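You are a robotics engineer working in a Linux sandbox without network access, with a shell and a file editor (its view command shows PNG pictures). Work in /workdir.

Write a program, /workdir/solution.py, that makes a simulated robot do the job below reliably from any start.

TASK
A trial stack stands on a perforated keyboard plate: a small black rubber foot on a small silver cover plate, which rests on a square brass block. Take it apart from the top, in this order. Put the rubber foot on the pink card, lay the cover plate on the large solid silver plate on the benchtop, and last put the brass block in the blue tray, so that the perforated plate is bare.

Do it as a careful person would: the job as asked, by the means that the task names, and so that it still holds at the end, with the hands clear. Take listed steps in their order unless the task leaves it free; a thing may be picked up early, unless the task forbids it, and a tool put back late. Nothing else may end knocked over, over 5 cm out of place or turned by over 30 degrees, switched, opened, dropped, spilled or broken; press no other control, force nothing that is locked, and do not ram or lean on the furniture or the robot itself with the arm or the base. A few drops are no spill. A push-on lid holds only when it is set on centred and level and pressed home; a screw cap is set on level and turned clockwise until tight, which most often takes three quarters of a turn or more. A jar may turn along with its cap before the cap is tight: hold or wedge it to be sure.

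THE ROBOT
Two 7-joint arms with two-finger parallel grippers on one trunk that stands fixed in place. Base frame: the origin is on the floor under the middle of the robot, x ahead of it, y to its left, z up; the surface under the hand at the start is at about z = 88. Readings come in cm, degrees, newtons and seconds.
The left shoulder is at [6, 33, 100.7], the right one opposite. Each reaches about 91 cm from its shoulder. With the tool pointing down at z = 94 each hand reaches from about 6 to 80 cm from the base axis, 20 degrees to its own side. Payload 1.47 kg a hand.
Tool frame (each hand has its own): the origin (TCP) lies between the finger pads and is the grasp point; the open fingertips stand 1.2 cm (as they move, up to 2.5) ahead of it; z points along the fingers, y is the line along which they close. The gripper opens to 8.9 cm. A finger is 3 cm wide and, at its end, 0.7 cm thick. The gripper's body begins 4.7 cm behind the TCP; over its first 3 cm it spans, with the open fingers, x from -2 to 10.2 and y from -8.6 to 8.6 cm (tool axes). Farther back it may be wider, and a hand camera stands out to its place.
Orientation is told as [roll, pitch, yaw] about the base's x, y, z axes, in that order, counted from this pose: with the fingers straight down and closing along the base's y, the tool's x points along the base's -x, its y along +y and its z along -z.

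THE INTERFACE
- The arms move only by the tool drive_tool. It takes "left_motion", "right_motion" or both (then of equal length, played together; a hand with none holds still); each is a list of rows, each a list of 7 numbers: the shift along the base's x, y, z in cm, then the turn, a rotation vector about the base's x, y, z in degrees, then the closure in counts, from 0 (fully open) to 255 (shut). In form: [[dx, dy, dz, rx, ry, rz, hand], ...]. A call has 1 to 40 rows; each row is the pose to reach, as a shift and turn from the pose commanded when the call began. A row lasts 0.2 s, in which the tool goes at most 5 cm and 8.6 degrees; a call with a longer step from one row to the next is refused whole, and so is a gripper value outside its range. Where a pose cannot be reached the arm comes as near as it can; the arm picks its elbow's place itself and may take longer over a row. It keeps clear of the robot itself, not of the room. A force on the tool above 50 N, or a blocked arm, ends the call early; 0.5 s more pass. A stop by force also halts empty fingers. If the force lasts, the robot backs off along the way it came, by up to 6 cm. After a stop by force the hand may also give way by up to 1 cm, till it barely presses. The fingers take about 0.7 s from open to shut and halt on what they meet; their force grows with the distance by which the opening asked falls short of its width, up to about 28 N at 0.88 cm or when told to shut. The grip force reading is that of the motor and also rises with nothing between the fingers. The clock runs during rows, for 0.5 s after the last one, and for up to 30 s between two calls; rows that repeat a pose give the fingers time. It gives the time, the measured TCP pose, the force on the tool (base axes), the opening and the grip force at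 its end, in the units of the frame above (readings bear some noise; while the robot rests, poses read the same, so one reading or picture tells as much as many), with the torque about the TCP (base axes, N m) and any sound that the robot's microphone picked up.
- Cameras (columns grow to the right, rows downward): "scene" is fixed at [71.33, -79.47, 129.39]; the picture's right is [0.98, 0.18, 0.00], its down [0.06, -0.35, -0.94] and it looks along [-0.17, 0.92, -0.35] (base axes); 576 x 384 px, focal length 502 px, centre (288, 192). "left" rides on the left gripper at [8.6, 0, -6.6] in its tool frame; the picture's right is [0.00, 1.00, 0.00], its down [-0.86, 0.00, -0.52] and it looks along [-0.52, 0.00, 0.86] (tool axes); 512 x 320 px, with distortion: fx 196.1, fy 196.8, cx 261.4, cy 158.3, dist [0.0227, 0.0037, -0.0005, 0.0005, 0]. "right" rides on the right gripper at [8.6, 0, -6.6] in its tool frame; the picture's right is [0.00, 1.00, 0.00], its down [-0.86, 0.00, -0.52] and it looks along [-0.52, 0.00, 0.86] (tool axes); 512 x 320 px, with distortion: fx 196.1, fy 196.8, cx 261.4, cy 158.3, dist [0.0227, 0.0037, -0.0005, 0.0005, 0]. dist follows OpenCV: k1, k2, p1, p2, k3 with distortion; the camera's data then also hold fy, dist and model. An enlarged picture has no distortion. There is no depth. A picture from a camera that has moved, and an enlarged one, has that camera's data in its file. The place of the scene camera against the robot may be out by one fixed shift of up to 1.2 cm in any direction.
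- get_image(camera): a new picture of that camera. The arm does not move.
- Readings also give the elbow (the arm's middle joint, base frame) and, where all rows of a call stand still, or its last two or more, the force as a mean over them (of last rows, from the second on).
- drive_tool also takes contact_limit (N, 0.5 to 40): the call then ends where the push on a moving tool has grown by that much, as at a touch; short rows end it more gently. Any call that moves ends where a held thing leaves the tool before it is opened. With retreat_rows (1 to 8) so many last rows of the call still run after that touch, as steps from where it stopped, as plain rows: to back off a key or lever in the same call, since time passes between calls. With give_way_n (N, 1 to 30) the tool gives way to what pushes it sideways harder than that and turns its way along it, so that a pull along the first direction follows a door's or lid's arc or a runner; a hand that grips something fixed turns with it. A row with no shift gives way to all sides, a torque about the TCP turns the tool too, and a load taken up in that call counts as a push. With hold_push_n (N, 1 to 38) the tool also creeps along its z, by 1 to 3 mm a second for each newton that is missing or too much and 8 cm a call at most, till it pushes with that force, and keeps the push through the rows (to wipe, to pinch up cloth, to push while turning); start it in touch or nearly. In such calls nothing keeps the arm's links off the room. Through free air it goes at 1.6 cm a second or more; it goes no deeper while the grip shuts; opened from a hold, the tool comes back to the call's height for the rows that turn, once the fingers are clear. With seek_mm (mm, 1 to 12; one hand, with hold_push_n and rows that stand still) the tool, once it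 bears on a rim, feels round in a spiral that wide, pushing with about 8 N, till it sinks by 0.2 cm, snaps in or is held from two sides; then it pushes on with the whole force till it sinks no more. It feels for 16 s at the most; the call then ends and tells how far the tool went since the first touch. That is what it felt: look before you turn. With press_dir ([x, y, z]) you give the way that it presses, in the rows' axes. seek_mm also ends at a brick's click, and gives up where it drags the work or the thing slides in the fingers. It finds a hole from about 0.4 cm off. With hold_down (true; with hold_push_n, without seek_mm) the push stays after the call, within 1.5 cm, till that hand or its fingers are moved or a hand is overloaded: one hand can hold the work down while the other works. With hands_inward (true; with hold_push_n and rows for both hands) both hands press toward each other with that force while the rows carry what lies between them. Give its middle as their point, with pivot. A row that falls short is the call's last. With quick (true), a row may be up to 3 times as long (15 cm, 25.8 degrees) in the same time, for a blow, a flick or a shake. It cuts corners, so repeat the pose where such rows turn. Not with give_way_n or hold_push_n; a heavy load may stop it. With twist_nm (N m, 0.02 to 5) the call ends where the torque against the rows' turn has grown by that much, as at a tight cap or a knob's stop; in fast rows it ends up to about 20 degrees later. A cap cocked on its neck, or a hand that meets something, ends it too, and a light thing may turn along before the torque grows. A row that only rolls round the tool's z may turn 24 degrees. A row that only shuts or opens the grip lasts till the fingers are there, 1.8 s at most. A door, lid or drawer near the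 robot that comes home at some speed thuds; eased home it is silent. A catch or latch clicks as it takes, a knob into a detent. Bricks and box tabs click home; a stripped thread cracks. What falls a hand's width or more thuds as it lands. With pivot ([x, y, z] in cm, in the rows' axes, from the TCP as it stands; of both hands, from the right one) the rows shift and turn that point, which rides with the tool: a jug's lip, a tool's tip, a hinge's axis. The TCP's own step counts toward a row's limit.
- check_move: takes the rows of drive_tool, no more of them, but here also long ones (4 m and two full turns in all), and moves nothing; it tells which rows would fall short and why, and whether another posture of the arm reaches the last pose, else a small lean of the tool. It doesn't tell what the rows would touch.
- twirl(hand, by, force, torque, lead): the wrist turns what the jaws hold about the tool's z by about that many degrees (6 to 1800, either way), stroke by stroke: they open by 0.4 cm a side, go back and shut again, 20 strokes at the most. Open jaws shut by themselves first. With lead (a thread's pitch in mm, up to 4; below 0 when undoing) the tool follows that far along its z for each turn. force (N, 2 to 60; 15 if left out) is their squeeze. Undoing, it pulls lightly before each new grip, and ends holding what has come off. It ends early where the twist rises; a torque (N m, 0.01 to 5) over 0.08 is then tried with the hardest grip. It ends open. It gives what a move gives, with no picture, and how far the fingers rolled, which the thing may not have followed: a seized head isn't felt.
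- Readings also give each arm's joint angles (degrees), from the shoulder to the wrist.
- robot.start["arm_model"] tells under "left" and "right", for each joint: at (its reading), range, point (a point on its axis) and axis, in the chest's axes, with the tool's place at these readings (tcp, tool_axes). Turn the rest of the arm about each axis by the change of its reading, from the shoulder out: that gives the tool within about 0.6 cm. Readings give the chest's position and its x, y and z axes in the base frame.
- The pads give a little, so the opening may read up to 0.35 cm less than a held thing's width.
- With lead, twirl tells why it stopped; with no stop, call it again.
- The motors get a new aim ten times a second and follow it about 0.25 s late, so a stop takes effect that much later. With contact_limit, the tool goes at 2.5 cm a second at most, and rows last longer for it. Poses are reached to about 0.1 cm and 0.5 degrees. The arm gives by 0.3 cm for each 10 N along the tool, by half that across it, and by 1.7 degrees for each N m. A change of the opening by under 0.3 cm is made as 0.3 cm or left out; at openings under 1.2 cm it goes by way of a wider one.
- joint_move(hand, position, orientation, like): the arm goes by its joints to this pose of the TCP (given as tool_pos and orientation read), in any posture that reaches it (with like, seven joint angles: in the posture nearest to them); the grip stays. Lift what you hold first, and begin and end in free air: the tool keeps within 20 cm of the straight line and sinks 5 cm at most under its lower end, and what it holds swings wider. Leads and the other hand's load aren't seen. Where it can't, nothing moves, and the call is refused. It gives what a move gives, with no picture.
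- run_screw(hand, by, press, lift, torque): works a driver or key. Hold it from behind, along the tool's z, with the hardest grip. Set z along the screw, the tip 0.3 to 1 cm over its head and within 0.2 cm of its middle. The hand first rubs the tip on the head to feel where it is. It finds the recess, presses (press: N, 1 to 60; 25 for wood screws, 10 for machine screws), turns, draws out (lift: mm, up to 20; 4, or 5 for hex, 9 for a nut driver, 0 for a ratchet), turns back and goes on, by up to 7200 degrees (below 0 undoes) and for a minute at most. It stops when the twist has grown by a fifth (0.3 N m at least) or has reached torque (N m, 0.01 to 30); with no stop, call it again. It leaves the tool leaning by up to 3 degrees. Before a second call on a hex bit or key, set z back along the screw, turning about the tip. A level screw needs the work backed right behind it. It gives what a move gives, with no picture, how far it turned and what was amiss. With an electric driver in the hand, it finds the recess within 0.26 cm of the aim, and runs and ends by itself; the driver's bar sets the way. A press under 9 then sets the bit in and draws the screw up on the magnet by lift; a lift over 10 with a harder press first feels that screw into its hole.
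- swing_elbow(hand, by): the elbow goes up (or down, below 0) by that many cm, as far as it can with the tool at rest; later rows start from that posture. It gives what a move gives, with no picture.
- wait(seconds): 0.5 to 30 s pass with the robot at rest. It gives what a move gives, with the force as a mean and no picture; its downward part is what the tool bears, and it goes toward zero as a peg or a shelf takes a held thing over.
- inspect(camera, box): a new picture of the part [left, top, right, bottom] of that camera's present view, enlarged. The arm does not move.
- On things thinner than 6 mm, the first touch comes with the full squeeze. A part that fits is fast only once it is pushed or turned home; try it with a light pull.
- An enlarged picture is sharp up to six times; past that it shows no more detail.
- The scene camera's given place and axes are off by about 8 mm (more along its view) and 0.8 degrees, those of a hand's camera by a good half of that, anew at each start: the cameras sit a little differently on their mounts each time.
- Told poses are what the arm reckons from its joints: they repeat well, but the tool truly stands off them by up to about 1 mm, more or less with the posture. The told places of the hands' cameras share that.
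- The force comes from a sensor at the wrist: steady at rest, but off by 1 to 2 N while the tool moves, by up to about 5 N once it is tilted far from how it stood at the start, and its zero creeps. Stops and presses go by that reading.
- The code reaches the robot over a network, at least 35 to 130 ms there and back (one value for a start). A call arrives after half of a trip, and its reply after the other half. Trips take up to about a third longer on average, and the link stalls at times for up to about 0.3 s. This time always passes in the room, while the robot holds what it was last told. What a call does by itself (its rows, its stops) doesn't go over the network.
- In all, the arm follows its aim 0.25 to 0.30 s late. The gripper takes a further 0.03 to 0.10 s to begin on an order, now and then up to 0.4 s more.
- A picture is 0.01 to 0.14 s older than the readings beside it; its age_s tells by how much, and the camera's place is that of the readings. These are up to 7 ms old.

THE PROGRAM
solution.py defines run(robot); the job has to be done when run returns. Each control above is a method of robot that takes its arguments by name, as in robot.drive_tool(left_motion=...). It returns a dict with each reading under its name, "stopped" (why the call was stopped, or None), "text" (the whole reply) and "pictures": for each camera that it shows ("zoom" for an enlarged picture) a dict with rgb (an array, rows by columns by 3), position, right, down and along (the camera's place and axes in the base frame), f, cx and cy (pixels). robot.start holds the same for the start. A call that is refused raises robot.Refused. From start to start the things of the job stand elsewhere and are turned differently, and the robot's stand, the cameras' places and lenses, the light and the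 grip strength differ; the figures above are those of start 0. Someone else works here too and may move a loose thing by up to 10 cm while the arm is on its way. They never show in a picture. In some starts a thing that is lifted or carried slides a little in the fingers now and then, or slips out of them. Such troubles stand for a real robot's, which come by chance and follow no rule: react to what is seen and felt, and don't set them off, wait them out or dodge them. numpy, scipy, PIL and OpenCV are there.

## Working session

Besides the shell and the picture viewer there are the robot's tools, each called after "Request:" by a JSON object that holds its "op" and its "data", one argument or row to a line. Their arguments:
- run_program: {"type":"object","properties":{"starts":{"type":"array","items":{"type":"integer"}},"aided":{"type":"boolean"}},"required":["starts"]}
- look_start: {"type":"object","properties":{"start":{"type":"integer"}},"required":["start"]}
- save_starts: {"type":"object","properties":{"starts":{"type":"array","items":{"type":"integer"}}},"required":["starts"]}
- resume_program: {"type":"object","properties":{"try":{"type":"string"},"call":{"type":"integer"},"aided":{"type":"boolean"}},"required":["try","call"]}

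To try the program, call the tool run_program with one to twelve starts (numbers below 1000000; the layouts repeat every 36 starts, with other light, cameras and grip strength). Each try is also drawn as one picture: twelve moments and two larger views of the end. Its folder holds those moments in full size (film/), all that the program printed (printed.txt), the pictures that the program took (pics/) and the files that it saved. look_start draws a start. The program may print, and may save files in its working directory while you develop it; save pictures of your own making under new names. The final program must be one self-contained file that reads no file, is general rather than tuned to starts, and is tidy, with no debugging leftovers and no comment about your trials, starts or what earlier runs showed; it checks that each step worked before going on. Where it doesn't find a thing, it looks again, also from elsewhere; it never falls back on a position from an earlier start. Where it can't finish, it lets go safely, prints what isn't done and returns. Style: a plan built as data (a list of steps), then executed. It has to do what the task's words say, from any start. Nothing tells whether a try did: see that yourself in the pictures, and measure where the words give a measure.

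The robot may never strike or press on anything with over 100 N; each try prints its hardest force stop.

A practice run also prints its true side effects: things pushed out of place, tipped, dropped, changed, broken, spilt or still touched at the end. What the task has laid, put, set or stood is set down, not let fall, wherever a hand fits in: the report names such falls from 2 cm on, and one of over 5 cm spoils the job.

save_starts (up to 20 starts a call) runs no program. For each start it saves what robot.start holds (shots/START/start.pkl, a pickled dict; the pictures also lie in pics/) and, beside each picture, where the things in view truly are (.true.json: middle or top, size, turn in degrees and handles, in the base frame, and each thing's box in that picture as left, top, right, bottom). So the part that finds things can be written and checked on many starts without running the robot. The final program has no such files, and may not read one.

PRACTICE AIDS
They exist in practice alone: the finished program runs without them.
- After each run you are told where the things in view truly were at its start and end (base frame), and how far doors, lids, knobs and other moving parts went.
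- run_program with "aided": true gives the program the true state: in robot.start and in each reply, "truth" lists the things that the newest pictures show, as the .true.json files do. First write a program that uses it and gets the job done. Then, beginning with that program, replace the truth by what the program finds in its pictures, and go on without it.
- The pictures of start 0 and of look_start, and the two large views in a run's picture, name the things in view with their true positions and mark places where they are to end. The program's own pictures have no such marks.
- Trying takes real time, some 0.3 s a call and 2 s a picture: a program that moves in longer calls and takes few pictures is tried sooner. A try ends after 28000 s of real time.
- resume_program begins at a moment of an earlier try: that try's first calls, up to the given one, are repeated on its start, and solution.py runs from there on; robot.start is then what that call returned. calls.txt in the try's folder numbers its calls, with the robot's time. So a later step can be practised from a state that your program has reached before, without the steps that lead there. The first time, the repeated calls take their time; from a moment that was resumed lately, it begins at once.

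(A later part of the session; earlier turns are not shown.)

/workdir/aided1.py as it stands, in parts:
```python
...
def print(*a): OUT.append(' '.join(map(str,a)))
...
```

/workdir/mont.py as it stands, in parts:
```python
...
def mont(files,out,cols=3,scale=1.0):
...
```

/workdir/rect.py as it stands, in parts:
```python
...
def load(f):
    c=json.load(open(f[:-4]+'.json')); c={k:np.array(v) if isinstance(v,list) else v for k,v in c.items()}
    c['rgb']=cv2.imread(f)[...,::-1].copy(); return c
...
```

View /workdir/v/a.png

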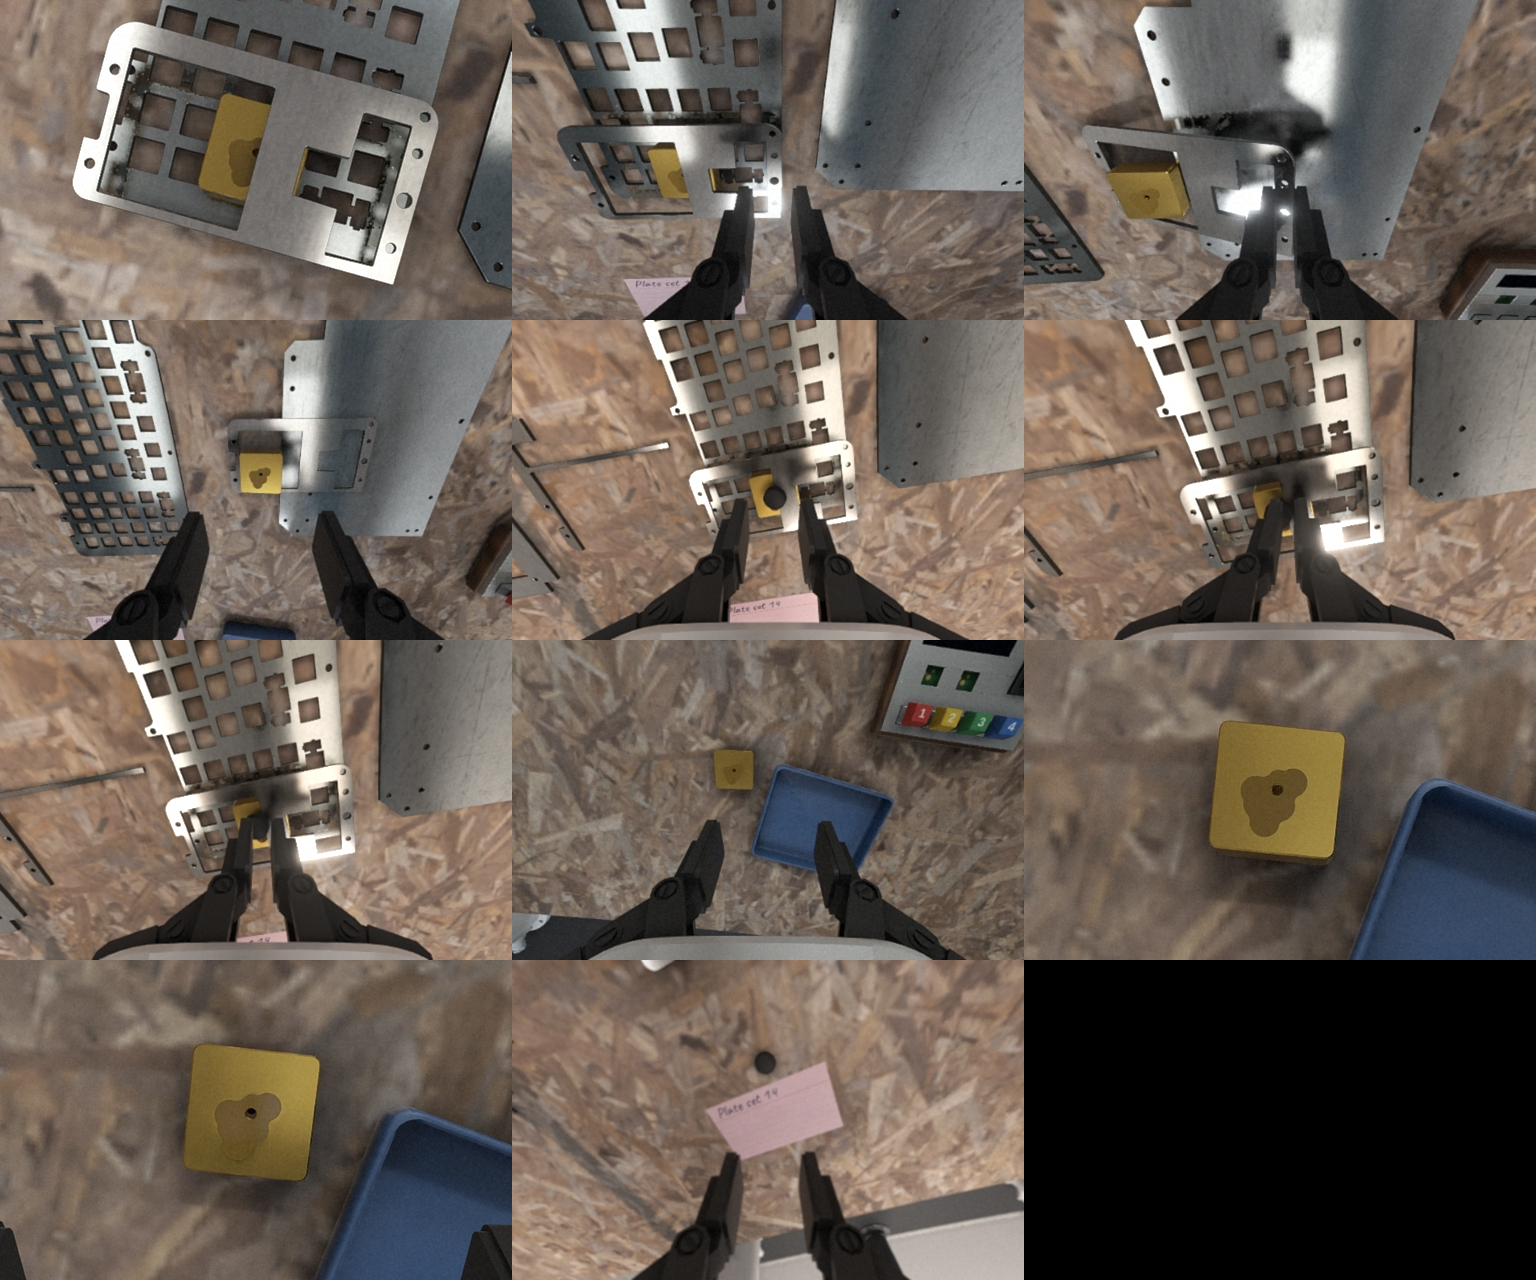

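```bash
cd /workdir; mkdir -p dev; cat > dev/cal.py <<'E'
import pickle,glob,numpy as np,cv2,time,itertools,sys
from scipy.spatial.transform import Rotation as Rot
from scipy.optimize import least_squares
def rays(c,px):
    K=np.array([[c['f'],0,c['cx']],[0,c.get('fy',c['f']),c['cy']],[0,0,1]])
    n=cv2.undistortPoints(np.float64(px).reshape(-1,1,2),K,np.float64(c.get('dist',np.zeros(5)))).reshape(-1,2)
    return np.c_[n,np.ones(len(n))]
def pose(c,x):
    A=np.c_[c['right'],c['down'],c['along']]
    return c['position']+A@x[:3],A@Rot.from_rotvec(x[3:6],degrees=True).as_matrix()
def ground(c,x,r,z):
    p,A=pose(c,x);d=r@A.T
    return (p+d*((z-p[2])/d[:,2:]))[:,:2]
def calib(pics,off=0.0):
    sift=cv2.SIFT_create(1500,contrastThreshold=.01,enable_precise_upscale=True)
    F=[]
    for c in pics:
        g=cv2.cvtColor(c['rgb'],cv2.COLOR_RGB2GRAY)
        k,d=sift.detectAndCompute(g,None)
        F.append((rays(c,np.array([p.pt for p in k])+off),d))
    pairs=[];x0=np.r_[np.zeros(6),88]
    for i,j in itertools.combinations(range(len(pics)),2):
        m=[a for a,b in cv2.BFMatcher().knnMatch(F[i][1],F[j][1],k=2) if a.distance<.8*b.distance]
        a=F[i][0][[q.queryIdx for q in m]];b=F[j][0][[q.trainIdx for q in m]]
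        ga,gb=ground(pics[i],x0,a,88),ground(pics[j],x0,b,88)
        ok=np.linalg.norm(ga-gb,axis=1)<4
        pairs.append((i,j,a[ok],b[ok]))
    def res(x): return np.concatenate([(ground(pics[i],x,a,x[6])-ground(pics[j],x,b,x[6])).ravel() for i,j,a,b in pairs])
    x=x0
    for s in (.5,.06): x=least_squares(res,x,loss='cauchy',f_scale=s).x
    r=res(x)
    return x,[len(p[2]) for p in pairs],np.median(abs(r))
if __name__=='__main__':
  out={}
  for off in (0,0.5):
    Z=[]
    for f in sorted(glob.glob('runs/00[67]*/log.pkl')):
        L=pickle.load(open(f,'rb'))
        for h in ('left','right'):
            t=time.time();x,n,r=calib([l['pic'] for l in L if l['h']==h and l['tag'] in('cal','survey')],off)
            Z.append(x);out[f,h]=x
            if off==0:print(f[5:16],h[0],x.round(2),min(n),sum(n),round(r,3),round(time.time()-t,1))
    print(off,np.mean(Z,0).round(3),np.std(Z,0).round(3))
    if off==0: pickle.dump(out,open('dev/cal.pkl','wb'))
E
python3 dev/cal.py
```

```text
006_start0/ l [-3.900e-01  3.100e-01 -6.700e-01 -1.000e-02 -3.000e-01  1.300e-01
  8.805e+01] 73 1463 0.041 0.5
006_start0/ r [ 4.000e-02 -3.500e-01 -9.000e-01 -1.700e-01  8.400e-01 -1.000e-02
  8.801e+01] 58 1852 0.032 0.5
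006_start1/ l [-2.20e-01 -3.20e-01 -1.20e-01 -2.20e-01  9.00e-02 -6.00e-02  8.81e+01] 79 1852 0.029 0.5
006_start1/ r [ 6.400e-01 -1.400e-01  4.200e-01 -1.000e-02 -1.000e-02 -1.000e-01
  8.799e+01] 74 2007 0.026 0.5
006_start3/ l [-1.400e-01  5.700e-01 -4.000e-02 -2.000e-02 -3.000e-02 -4.000e-01
  8.803e+01] 59 1455 0.023 0.5
006_start3/ r [ 1.900e-01 -4.200e-01  8.000e-02 -9.000e-02  3.000e-02 -7.600e-01
  8.798e+01] 44 1694 0.03 0.6
006_start4/ l [ 1.400e-01 -6.100e-01  3.500e-01  8.000e-02 -4.400e-01 -3.900e-01
  8.806e+01] 73 1553 0.04 0.5
006_start4/ r [-8.000e-02  6.000e-02  2.000e-01  2.600e-01 -2.100e-01  4.600e-01
  8.797e+01] 47 1485 0.032 0.6
006_start5/ l [ 1.300e-01 -1.600e-01  9.000e-02  2.000e-02 -3.400e-01 -6.200e-01
  8.801e+01] 94 2061 0.035 0.5
006_start5/ r [-3.400e-01  3.900e-01 -2.000e-02 -6.000e-01  1.000e-02  1.200e-01
  8.809e+01] 57 1399 0.038 0.5
006_start6/ l [ 1.000e-01 -7.000e-02 -1.190e+00  4.200e-01  5.100e-01  3.700e-01
  8.805e+01] 67 1492 0.046 0.5
006_start6/ r [ 4.500e-01 -1.700e-01  7.100e-01  5.000e-02  2.200e-01 -7.000e-02
  8.795e+01] 58 1832 0.028 0.5
007_start10 l [ 1.800e-01  4.000e-02  5.300e-01  2.200e-01  3.000e-02 -5.000e-02
  8.803e+01] 44 1416 0.033 0.5
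007_start10 r [ 0.34 -0.28 -0.38 -0.1   0.16 -0.27 87.98] 36 1484 0.029 0.5
007_start11 l [ 2.300e-01  1.900e-01 -6.700e-01  5.600e-01  2.000e-02 -3.700e-01
  8.811e+01] 49 1247 0.031 0.6
007_start11 r [-2.000e-02 -2.400e-01 -2.000e-02 -4.000e-02  1.400e-01 -2.800e-01
  8.803e+01] 65 1871 0.03 0.5
007_start12 l [-3.000e-02 -3.000e-01 -1.100e-01 -3.100e-01  5.100e-01  3.000e-02
  8.805e+01] 57 1357 0.032 0.5
007_start12 r [ 0.32  0.27 -0.89 -0.46  0.09 -0.55 88.03] 34 1158 0.038 0.5
007_start13 l [-2.300e-01 -1.800e-01 -8.000e-02 -1.000e-01 -1.400e-01  3.600e-01
  8.807e+01] 45 1207 0.043 0.5
007_start13 r [ 6.400e-01  3.600e-01  7.000e-01 -2.400e-01  3.100e-01 -3.000e-02
  8.798e+01] 41 1457 0.033 0.5
007_start14 l [ 3.300e-01 -7.600e-01 -4.000e-01 -4.000e-02 -1.600e-01 -1.000e-02
  8.812e+01] 50 1421 0.035 0.5
007_start14 r [ 4.300e-01  4.000e-01 -1.500e-01  3.300e-01  1.400e-01 -4.000e-02
  8.803e+01] 42 1311 0.032 0.5
007_start15 l [ 0.2   0.1   0.19  0.14  1.01 -0.16 88.1 ] 37 1117 0.042 0.5
007_start15 r [ 2.0e-01  1.2e-01  1.0e-02  2.5e-01  4.2e-01 -3.0e-01  8.8e+01] 48 1399 0.042 0.6
007_start2/ l [-1.000e-01 -2.700e-01  1.300e-01  8.000e-02 -1.500e-01 -2.100e-01
  8.807e+01] 72 1944 0.037 0.6
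007_start2/ r [ 3.000e-01  7.600e-01 -7.100e-01  5.000e-02  5.200e-01 -1.800e-01
  8.822e+01] 61 1479 0.067 0.6
007_start7/ l [ 0.47  0.11  1.61 -0.09  0.12  0.48 88.08] 71 1733 0.042 0.6
007_start7/ r [ 1.000e-02 -8.000e-02  8.600e-01 -5.400e-01  5.400e-01  3.900e-01
  8.799e+01] 51 1312 0.037 0.5
007_start8/ l [-3.000e-02  2.900e-01 -7.400e-01 -1.000e-02  3.100e-01 -1.300e-01
  8.808e+01] 77 1831 0.024 0.6
007_start8/ r [ 5.700e-01 -1.800e-01  2.400e-01 -4.000e-01  1.000e-02 -7.000e-02
  8.822e+01] 81 2217 0.026 0.5
007_start9/ l [ 1.900e-01 -2.500e-01  7.200e-01  5.000e-02  1.400e-01  3.600e-01
  8.807e+01] 55 1249 0.035 0.6
007_start9/ r [-0.26  0.18 -1.38 -0.14  0.42 -0.43 87.98] 50 1393 0.039 0.6
0 [ 1.3300e-01 -2.0000e-02 -5.0000e-02 -3.4000e-02  1.5000e-01 -8.7000e-02
  8.8047e+01] [0.271 0.334 0.63  0.256 0.321 0.308 0.063]
0.5 [ 9.6000e-02 -5.5000e-02 -1.3000e-02  2.9000e-02  9.2000e-02 -3.1000e-02
  8.8044e+01] [0.269 0.334 0.631 0.256 0.323 0.312 0.063]
```

```bash
cd /workdir && ls -la && cat aided1.py
```

```text
total 80
drwxr-xr-x  8 agent agent 4096 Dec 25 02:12 .
drwxr-xr-x 22 root  root  4096 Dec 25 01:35 ..
-rw-r--r--  1 agent agent 8319 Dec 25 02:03 aided1.py
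drwxr-xr-x  2 agent agent 4096 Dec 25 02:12 dev
-rw-r--r--  1 agent agent  833 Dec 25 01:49 kin.py
-rw-r--r--  1 agent agent 3112 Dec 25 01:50 lib0.py
-rw-r--r--  1 agent agent  747 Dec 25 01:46 mont.py
drwxr-xr-x  2 agent agent 4096 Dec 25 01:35 pics
-rw-r--r--  1 agent agent 1102 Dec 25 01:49 reach.py
-rw-r--r--  1 agent agent 1199 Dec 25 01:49 rect.py
drwxr-xr-x 21 agent agent 4096 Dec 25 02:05 runs
drwxr-xr-x 38 agent agent 4096 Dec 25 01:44 shots
-rw-r--r--  1 agent agent 8319 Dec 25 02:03 solution.py
drwxr-xr-x  3 agent agent 4096 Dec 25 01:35 start0
-rw-r--r--  1 agent agent  817 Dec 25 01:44 tab.py
drwxr-xr-x  2 agent agent 4096 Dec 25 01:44 v
import numpy as np, cv2, pickle
from scipy.spatial.transform import Rotation as Rot
from scipy.optimize import least_squares
R0=np.diag([-1.,1,-1]); UP=np.array([0,0,1.])
def axes(heading,lean): return Rot.from_euler('zyz',[180,-lean,heading],degrees=True).as_matrix()@R0
def ahead(g): return np.sqrt(5.5**2-(g/2-.89)**2)-2.95
def cnt(g): return int(round(255*(1-g/8.88)))
def u(a): a=np.radians(a); return np.array([np.cos(a),np.sin(a),0])
def wrap(a): return (a+180)%360-180
def fk(m,q):
    R=np.eye(3);t=np.zeros(3)
    for a,p,ax,qq in zip(m['at'],m['point'],m['axis'],q):
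        p=np.array(p);ax=np.array(ax)/np.linalg.norm(ax)
        r=Rot.from_rotvec(ax*np.radians(qq-a)).as_matrix()
        t=R@(p-r@p)+t;R=R@r
    return R@m['tcp']+t+[0,0,100.7],R@np.array(m['tool_axes']).T
def ik(m,p,M):
    def f(x):
        a,b=fk(m,x); return np.r_[a-p,30*Rot.from_matrix(b@M.T).as_rotvec(),x[2]*.01]
    return least_squares(f,[0,10,0,100,0,60,0]).x
LOG=[]
OUT=[]
def print(*a): OUT.append(' '.join(map(str,a)))
class Arm:
    def __init__(s,robot,h):
        s.robot=robot;s.h=h;s.r=robot.start;s.g=8.88;s.side=1 if h=='left' else -1;s.S=np.array([6,33*s.side,100.7])
    @property
    def p(s): return np.array(s.r[s.h+'_tool_pos'],float)
    @property
    def M(s): return Rot.from_euler('xyz',s.r[s.h+'_orientation'],degrees=True).as_matrix()@R0
    @property
    def gap(s): return s.r[s.h+'_finger_gap']
    def show(s,tag):
        r=s.r;h=s.h
        print(' ',tag,h[0],r['t'],r[h+'_tool_pos'],r[h+'_orientation'],'F',r[h+'_force'],'gap',s.gap,r[h+'_gripper_force'],(r['stopped'] or '')[:150],[l[:150] for l in r['text'].split('\n') if not l.startswith(('left_','right_','chest','t:','stopped')) and 'allow' not in l] or '')
    def reach(s,p,M):
        v=p-24.7*M[:,2]-s.S;a=v@M[:,2];return np.hypot(a,np.linalg.norm(v-a*M[:,2])-7.6)<63.6
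    def go(s,p,M=None,g=None,step=3,tag='',**k):
        if g is not None:s.g=g
        if M is None:M=s.M
        d=p-s.p;rv=Rot.from_matrix(M@s.M.T).as_rotvec(degrees=True)
        n=min(39,int(max(np.linalg.norm(d)/step,np.linalg.norm(rv)/6.5,1))+1)
        rows=[[float(x) for x in [*(d*i/n),*(rv*i/n),cnt(s.g)]] for i in range(1,n+1)]
        s.r=s.robot.drive_tool(**{s.h+'_motion':rows+rows[-1:]},**k);s.show(tag)
        if not s.r['stopped'] and np.linalg.norm(s.p-p)>.4: print('   !!! short',p)
        return s.r['stopped']
    def grip(s,g):
        s.g=g;s.r=s.robot.drive_tool(**{s.h+'_motion':[[0,0,0,0,0,0,cnt(g)]]*2});s.show('grip')
    def jm(s,p,M):
        j=ik(s.robot.start['arm_model'][s.h],p,M)
        s.r=s.robot.joint_move(hand=s.h,position=p.tolist(),orientation=Rot.from_matrix(M@R0).as_euler('xyz',degrees=True).tolist(),like=j.tolist());s.show('jm')
    def park(s): s.go(np.array([34,50*s.side,114.]),axes(25*s.side,10),8.88,4.5,'park')
    def cam_to(s,c,heading,lean,**k):
        M=axes(heading,lean);s.go(c-M@[8.6,0,-6.6],M,step=4.5,**k)
    def snap(s,tag,P=None,half=None):
        r=s.robot.get_image(camera=s.h);c=r['pictures'][s.h]
        T=r['truth']
        if P is not None:
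            v=np.array(P)-c['position'];z=v@c['along']
            x=c['cx']+c['f']*(v@c['right'])/z;y=c['cy']+c['f']*(v@c['down'])/z
            w=min(255,c['f']*half/z);hh=w*.625;x=np.clip(x,w,512-w);y=np.clip(y,hh,320-hh)
            LOG.append(dict(tag=tag+'_wide',h=s.h,pic=c,p=s.p,M=s.M,gap=s.gap,truth=T))
            c=s.robot.inspect(camera=s.h,box=[int(x-w),int(y-hh),int(x+w),int(y+hh)])['pictures']['zoom']
        LOG.append(dict(tag=tag,h=s.h,pic=c,p=s.p,M=s.M,gap=s.gap,truth=T))
        note(T,s.r['t'])
TR={}
N={'foot':'rubber foot','cover':'arrow key cover plate','block':'brass case foot','card':'index card','base':'short base plate','tray':'finished parts tray'}
def note(T,t):
    for x in T:
        if 'centre' in x and 'size' in x:
            o=TR.get(x['name'])
            if o and (np.linalg.norm(np.subtract(o['centre'],x['centre']))>.25) and 'stem' not in x['name'] and 'offcut' not in x['name']: print('   MOVED',t,x['name'],o['centre'],o['yaw'],'->',x['centre'],x['yaw'],x['tilt'])
            TR[x['name']]=x
def C(n): return np.array(TR[N[n]]['centre'],float)
def tcp(corner_z,xy,heading,lean,width,along):
    M=axes(heading,lean);t=np.radians(lean)
    tip=np.array([xy[0],xy[1],corner_z+1.5*np.sin(t)])+along*u(heading)
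    return tip-M[:,2]*ahead(width),M
def plan(arms,thing,goal):
    best=None
    c=C(thing);g=C(goal);yaw=TR[N[thing]]['yaw']+90;top=TR[N[thing]]['foot_top_z'][1];bot=TR[N[thing]]['foot_top_z'][0]
    for a in arms:
        rad=lambda p:np.degrees(np.arctan2(p[1]-a.S[1],p[0]-6))
        if thing=='foot': sites=[(c,rad(c)*.5,2.0,3.3,1.2,bot+(.35 if bot>89 else .05),0)]
        elif thing=='block': sites=[(c,wrap(yaw+k*90),4,6,0,bot+.2,0) for k in range(4)]
        else: sites=[(c+u(yaw+90)*e*6.2-u(yaw)*.45,wrap(yaw+k),1,2.2 if e<0 else 2.6,0,max(88.35,bot-1.0),0 if e<0 else 6) for e in (-1,1) for k in (0,180)]
        for (s,hd,w,op,sq,z,pen) in sites:
            if abs(hd)>100: continue
            for lean in range(0,46,2):
                along=(.6*min(1,lean/8) if thing=='foot' else 0.3*(thing=='cover')*lean/27)
                p,M=tcp(z,s,hd,lean,w,along)
                if not(a.reach(p,M) and a.reach(p+4*UP,M)): continue
                for sh in ([0,2,4,5.5] if thing=='cover' else [0]):
                    hd2=hd if thing=='cover' else rad(g)*.7
                    M2=axes(hd2,lean);R=M2@M.T
                    p2=g-[sh,0,0]+R@(p-c);p2[2]=p[2]-bot+(88.0 if thing=='foot' else 88.3)
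                    if not(a.reach(p2,M2) and a.reach(p2+4*UP,M2)): continue
                    cost=lean*.3+max(0,lean-12)+pen+sh*1.5+abs(hd)*.02+max(0,-a.side*g[1]-10)*.3
                    if best is None or cost<best[0]: best=(cost,a,p,M,p2,M2,w,op,sq,lean,hd,sh,bot)
    return best
def run(robot):
    try: job(robot)
    finally: pickle.dump(LOG,open('log.pkl','wb')); open('log.txt','w').write('\n'.join(OUT)+'\n')
def job(robot):
    note(robot.start['truth'],0)
    L,R=arms=[Arm(robot,'left'),Arm(robot,'right')]
    for a in arms: a.jm(np.array([36,46*a.side,116.]),axes(15*a.side,10))
    for a in arms:
        c=np.array([52,20*a.side,88.])
        for hd,lean,d in ((70,10,26),(0,-5,26),(-70,10,26),(0,50,26)):
            M=axes(hd,lean);a.cam_to(c-d*M@[-.517,0,.856],hd,lean,tag='cal');a.snap('cal')
        a.cam_to(np.array([64,8*a.side,130]),0,31,tag='survey');a.snap('survey')
        a.park()
    cur=None
    for thing,goal in (('foot','card'),('cover','base'),('block','tray')):
        for attempt in range(3):
            a=plan(arms,thing,goal)[1]
            if cur and cur is not a: cur.park()
            cur=a
            c=C(thing);hd=np.degrees(np.arctan2(c[1]-a.S[1],c[0]-6))*.5
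            for off,lean in ((-5,30),(2,24)):
                a.cam_to(c+18*UP+off*u(hd),hd,lean,g=8.88,tag='look');a.snap(thing,c,11 if thing=='cover' else 8)
            cost,a2,p,M,p2,M2,w,op,sq,lean,hd,sh,bot=plan([a],thing,goal)
            print(thing,a.h,'lean',lean,'hd',hd,'shift',sh,'cost',cost)
            a.go(p+3.5*UP,M,op,tag='hover');a.snap('hover_'+thing)
            a.go(p,M,step=.3,tag='down',contact_limit=2)
            a.grip(sq);a.snap('held_'+thing)
            lift=(91.3-bot)+(1 if thing=='cover' else 0)
            st=a.go(p+lift*UP,M,step=.7,tag='lift');a.snap('lift_'+thing)
            if not st:
                hi=p2.copy();hi[2]=p[2]+lift
                st=a.go(hi,M2,step=2,tag='carry');a.snap('carry_'+thing)
            if not st:
                q=plan([a],thing,goal) if 0 else None
                g0=C(goal)
                if thing!='cover':
                    d=g0-C(thing);d[2]=0
                    if np.linalg.norm(d)>1.5: p2=p2+d;st=a.go(hi+d,M2,step=2,tag='follow')
            if st or a.gap<w-.5:
                print('   LOST');a.robot.wait(seconds=1);note(robot.get_image(camera='scene')['truth'],0);a.snap('lost');a.go(a.p+6*UP,g=op,tag='up');a.snap('lost2');continue
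            a.go(p2-.6*UP,M2,step=.25,tag='set',contact_limit=2)
            a.grip(op);a.go(a.p+4*UP,tag='up')
            c=C(goal) if thing!='cover' else C(thing);hd=np.degrees(np.arctan2(c[1]-a.S[1],c[0]-6))*.5
            a.cam_to(c+20*UP-4*u(hd),hd,32,g=8.88,tag='verify');a.snap('done_'+thing,c,13)
            break
    cur.park()
```

```bash
cd /workdir && cat dev/cal.py && cat mont.py && cat rect.py && ls dev v runs && cat shots/0/pics/000_left.true.json | head -80
```

```text
import pickle,glob,numpy as np,cv2,time,itertools,sys
from scipy.spatial.transform import Rotation as Rot
from scipy.optimize import least_squares
def rays(c,px):
    K=np.array([[c['f'],0,c['cx']],[0,c.get('fy',c['f']),c['cy']],[0,0,1]])
    n=cv2.undistortPoints(np.float64(px).reshape(-1,1,2),K,np.float64(c.get('dist',np.zeros(5)))).reshape(-1,2)
    return np.c_[n,np.ones(len(n))]
def pose(c,x):
    A=np.c_[c['right'],c['down'],c['along']]
    return c['position']+A@x[:3],A@Rot.from_rotvec(x[3:6],degrees=True).as_matrix()
def ground(c,x,r,z):
    p,A=pose(c,x);d=r@A.T
    return (p+d*((z-p[2])/d[:,2:]))[:,:2]
def calib(pics,off=0.0):
    sift=cv2.SIFT_create(1500,contrastThreshold=.01,enable_precise_upscale=True)
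    F=[]
    for c in pics:
        g=cv2.cvtColor(c['rgb'],cv2.COLOR_RGB2GRAY)
        k,d=sift.detectAndCompute(g,None)
        F.append((rays(c,np.array([p.pt for p in k])+off),d))
    pairs=[];x0=np.r_[np.zeros(6),88]
    for i,j in itertools.combinations(range(len(pics)),2):
        m=[a for a,b in cv2.BFMatcher().knnMatch(F[i][1],F[j][1],k=2) if a.distance<.8*b.distance]
        a=F[i][0][[q.queryIdx for q in m]];b=F[j][0][[q.trainIdx for q in m]]
        ga,gb=ground(pics[i],x0,a,88),ground(pics[j],x0,b,88)
        ok=np.linalg.norm(ga-gb,axis=1)<4
        pairs.append((i,j,a[ok],b[ok]))
    def res(x): return np.concatenate([(ground(pics[i],x,a,x[6])-ground(pics[j],x,b,x[6])).ravel() for i,j,a,b in pairs])
    x=x0
    for s in (.5,.06): x=least_squares(res,x,loss='cauchy',f_scale=s).x
    r=res(x)
    return x,[len(p[2]) for p in pairs],np.median(abs(r))
if __name__=='__main__':
  out={}
  for off in (0,0.5):
    Z=[]
    for f in sorted(glob.glob('runs/00[67]*/log.pkl')):
        L=pickle.load(open(f,'rb'))
        for h in ('left','right'):
            t=time.time();x,n,r=calib([l['pic'] for l in L if l['h']==h and l['tag'] in('cal','survey')],off)
            Z.append(x);out[f,h]=x
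            if off==0:print(f[5:16],h[0],x.round(2),min(n),sum(n),round(r,3),round(time.time()-t,1))
    print(off,np.mean(Z,0).round(3),np.std(Z,0).round(3))
    if off==0: pickle.dump(out,open('dev/cal.pkl','wb'))
import cv2,numpy as np,sys
def mont(files,out,cols=3,scale=1.0):
    ims=[cv2.imread(f) if isinstance(f,str) else f for f in files]
    H=max(i.shape[0] for i in ims);W=max(i.shape[1] for i in ims)
    o=[]
    for f,i in zip(files,ims):
        c=np.zeros((H,W,3),np.uint8);c[:i.shape[0],:i.shape[1]]=i
        c=cv2.resize(c,None,fx=scale,fy=scale,interpolation=cv2.INTER_CUBIC if scale>1 else cv2.INTER_AREA)
        if isinstance(f,str): cv2.putText(c,f[-34:],(3,12),0,0.4,(0,255,255),1)
        o.append(c)
    while len(o)%cols:o.append(np.zeros_like(o[0]))
    cv2.imwrite(out,np.vstack([np.hstack(o[i:i+cols]) for i in range(0,len(o),cols)]))
if __name__=='__main__':
    mont(sys.argv[4:],sys.argv[1],int(sys.argv[2]),float(sys.argv[3]))
import cv2,json,numpy as np
def load(f):
    c=json.load(open(f[:-4]+'.json')); c={k:np.array(v) if isinstance(v,list) else v for k,v in c.items()}
    c['rgb']=cv2.imread(f)[...,::-1].copy(); return c
def proj(c,P):
    v=P-c['position']; z=v@c['along']; x=v@c['right']/z; y=v@c['down']/z
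    if 'dist' in c:
        k1,k2,p1,p2,k3=c['dist']; r=x*x+y*y; g=1+k1*r+k2*r*r+k3*r**3
        x,y=x*g+2*p1*x*y+p2*(r+2*x*x), y*g+p1*(r+2*y*y)+2*p2*x*y
    return c['cx']+c['f']*x, c['cy']+c.get('fy',c['f'])*y
def rect(c,x0,x1,y0,y1,z,s):
    X,Y=np.meshgrid(np.arange(x0,x1,1/s),np.arange(y0,y1,1/s),indexing='ij')
    u,v=proj(c,np.stack([X,Y,0*X+z],-1))
    return cv2.remap(c['rgb'],u.astype('f4'),v.astype('f4'),cv2.INTER_CUBIC)
if __name__=='__main__':
    o=[]
    for f in ['004','008']:
        im=rect(load(f'runs/003_start0/pics/{f}_zoom.png'),66.5,76.5,1.3,17.3,90,70)[...,::-1].copy()
        for i in range(17): cv2.line(im,(i*70,0),(i*70,12),(0,255,0)); cv2.putText(im,str(i-8),(i*70+2,24),0,.45,(0,255,0))
        for i in range(11): cv2.line(im,(0,i*70),(12,i*70),(0,255,0)); cv2.putText(im,str(i-5),(14,i*70+4),0,.45,(0,255,0))
        o.append(im)
    cv2.imwrite('v/a.png',np.vstack(o))
dev:
cal.pkl
cal.py

runs:
003_start0
004_start2
005_start2
006_start0
006_start1
006_start3
006_start4
006_start5
006_start6
007_start10
007_start11
007_start12
007_start13
007_start14
007_start15
007_start2
007_start7
007_start8
007_start9

v:
a.png
scene0.png
scene1.png
scene2.png
{"time_s": 0.0, "things": [{"name": "rubber foot", "centre": [71.5, 9.4, 90.4], "size": [2.0, 2.0, 0.8], "yaw": -90.0, "tilt": 16, "foot_top_z": [89.7, 91.0], "box": [211, 241, 220, 250]}, {"name": "index card", "centre": [53.5, 13.0, 88.0], "size": [12.7, 7.6, 0.0], "yaw": -90.0, "tilt": 0, "foot_top_z": [88.0, 88.0], "box": [186, 154, 260, 189]}, {"name": "arrow key cover plate", "centre": [71.5, 9.3, 89.9], "size": [13.5, 7.4, 0.3], "yaw": -90.0, "tilt": 0, "foot_top_z": [89.7, 90.0], "box": [191, 232, 246, 256]}, {"name": "short base plate", "centre": [80.7, -8.6, 88.1], "size": [16.7, 23.4, 0.3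], "yaw": -91.0, "tilt": 0, "foot_top_z": [88.0, 88.3], "box": [95, 230, 189, 280]}, {"name": "brass case foot", "centre": [71.5, 9.2, 89.0], "size": [4.0, 4.0, 1.4], "yaw": -90.0, "tilt": 0, "foot_top_z": [88.3, 89.7], "box": [213, 235, 226, 249]}, {"name": "finished parts tray", "top": [47.7, -11.4, 88.3], "size": [12.0, 10.0], "yaw": -143.0}, {"name": "finished parts tray", "centre": [47.7, -11.4, 89.0], "size": [13.0, 11.0, 2.0], "yaw": -143.0, "tilt": 0, "foot_top_z": [88.0, 90.0], "box": [-3, 92, 125, 191]}, {"name": "red test key", "centre": [65.0, -33.6, 91.5], "handles": [[65.0, -33.6, 92.1]], "moves": "slides", "axis": [0.0, 0.0, -1.0], "now": -0.0, "shut_open": [0.0, 0.4]}, {"name": "yellow test key", "centre": [65.0, -36.0, 91.5], "handles": [[65.0, -36.0, 92.1]], "moves": "slides", "axis": [0.0, 0.0, -1.0], "now": -0.0, "shut_open": [0.0, 0.4]}, {"name": "divider strip", "centre": [75.0, 24.3, 88.1], "size": [13.6, 12.9, 0.3], "yaw": -91.0, "tilt": 0, "foot_top_z": [88.0, 88.3], "box": [253, 228, 314, 264]}, {"name": "key tester", "centre": [68.0, -38.0, 89.4], "size": [13.0, 9.6, 2.8], "yaw": -90.0, "tilt": 0, "foot_top_z": [88.0, 90.8], "box": [-9, 215, 34, 253]}, {"name": "number-pad switch plate", "centre": [80.0, 9.4, 88.1], "size": [13.7, 23.1, 0.3], "yaw": -89.0, "tilt": 0, "foot_top_z": [88.0, 88.3], "box": [192, 228, 249, 285]}]}
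```

```bash
cd /workdir && cat > dev/data.py <<'E'
import pickle,glob,numpy as np,re
N={'foot':'rubber foot','cover':'arrow key cover plate','block':'brass case foot','card':'index card','base':'short base plate','tray':'finished parts tray'}
def logs():
    fs=glob.glob('/workdir/runs/00[67]*/log.pkl')
    return {int(re.search(r'start(\d+)',f).group(1)):f for f in fs}
def load(s): return pickle.load(open(logs()[s],'rb'))
def true(T,n):
    for x in T:
        if x['name']==N.get(n,n) and 'centre' in x: return x
E
python3 - <<'E'
import sys;sys.path.insert(0,'dev')
import data,mont,cv2
L=data.load(0)
print([ (l['tag'],l['h'][0],l['pic']['rgb'].shape) for l in L])
print({k:v for k,v in L[0]['pic'].items() if k!='rgb'})
z=[l for l in L if l['tag']=='foot'][0]
print({k:v for k,v in z['pic'].items() if k!='rgb'})
ims=[l['pic']['rgb'][...,::-1] for l in L if l['tag'] in('cal','survey','foot_wide')]
mont.mont(ims,'v/a.png',3,1.0)
E
```

```text
[('cal', 'l', (320, 512, 3)), ('cal', 'l', (320, 512, 3)), ('cal', 'l', (320, 512, 3)), ('cal', 'l', (320, 512, 3)), ('survey', 'l', (320, 512, 3)), ('cal', 'r', (320, 512, 3)), ('cal', 'r', (320, 512, 3)), ('cal', 'r', (320, 512, 3)), ('cal', 'r', (320, 512, 3)), ('survey', 'r', (320, 512, 3)), ('foot_wide', 'l', (320, 512, 3)), ('foot', 'l', (320, 512, 3)), ('foot_wide', 'l', (320, 512, 3)), ('foot', 'l', (320, 512, 3)), ('hover_foot', 'l', (320, 512, 3)), ('held_foot', 'l', (320, 512, 3)), ('lift_foot', 'l', (320, 512, 3)), ('carry_foot', 'l', (320, 512, 3)), ('done_foot_wide', 'l', (320, 512, 3)), ('done_foot', 'l', (320, 512, 3)), ('cover_wide', 'r', (320, 512, 3)), ('cover', 'r', (320, 512, 3)), ('cover_wide', 'r', (320, 512, 3)), ('cover', 'r', (320, 512, 3)), ('hover_cover', 'r', (320, 512, 3)), ('held_cover', 'r', (320, 512,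 3)), ('lift_cover', 'r', (320, 512, 3)), ('carry_cover', 'r', (320, 512, 3)), ('done_cover_wide', 'r', (320, 512, 3)), ('done_cover', 'r', (320, 512, 3)), ('block_wide', 'l', (320, 512, 3)), ('block', 'l', (320, 512, 3)), ('block_wide', 'l', (320, 512, 3)), ('block', 'l', (320, 512, 3)), ('hover_block', 'l', (320, 512, 3)), ('held_block', 'l', (320, 512, 3)), ('lift_block', 'l', (320, 512, 3)), ('carry_block', 'l', (320, 512, 3)), ('done_block_wide', 'l', (320, 512, 3)), ('done_block', 'l', (320, 512, 3))]
{'position': array([ 55.15,  28.83, 112.39]), 'right': array([ 0.9402, -0.3408,  0.002 ]), 'down': array([-0.3188, -0.8777,  0.3576]), 'along': array([-0.1201, -0.3369, -0.9339]), 'f': 196.1, 'cx': 261.4, 'cy': 158.3, 'fy': 196.8, 'dist': array([ 0.0227,  0.0037, -0.0005,  0.0005,  0.    ]), 'model': 'radial', 'age_s': 0.044}
{'position': array([ 66.68,  10.22, 108.44]), 'right': array([-0.1704, -0.9854, -0.0038]), 'down': array([-0.9851,  0.1702,  0.0214]), 'along': array([-0.0204,  0.0074, -0.9998]), 'f': 576.6, 'cx': 255.8, 'cy': 329.3, 'age_s': 0.038}
```

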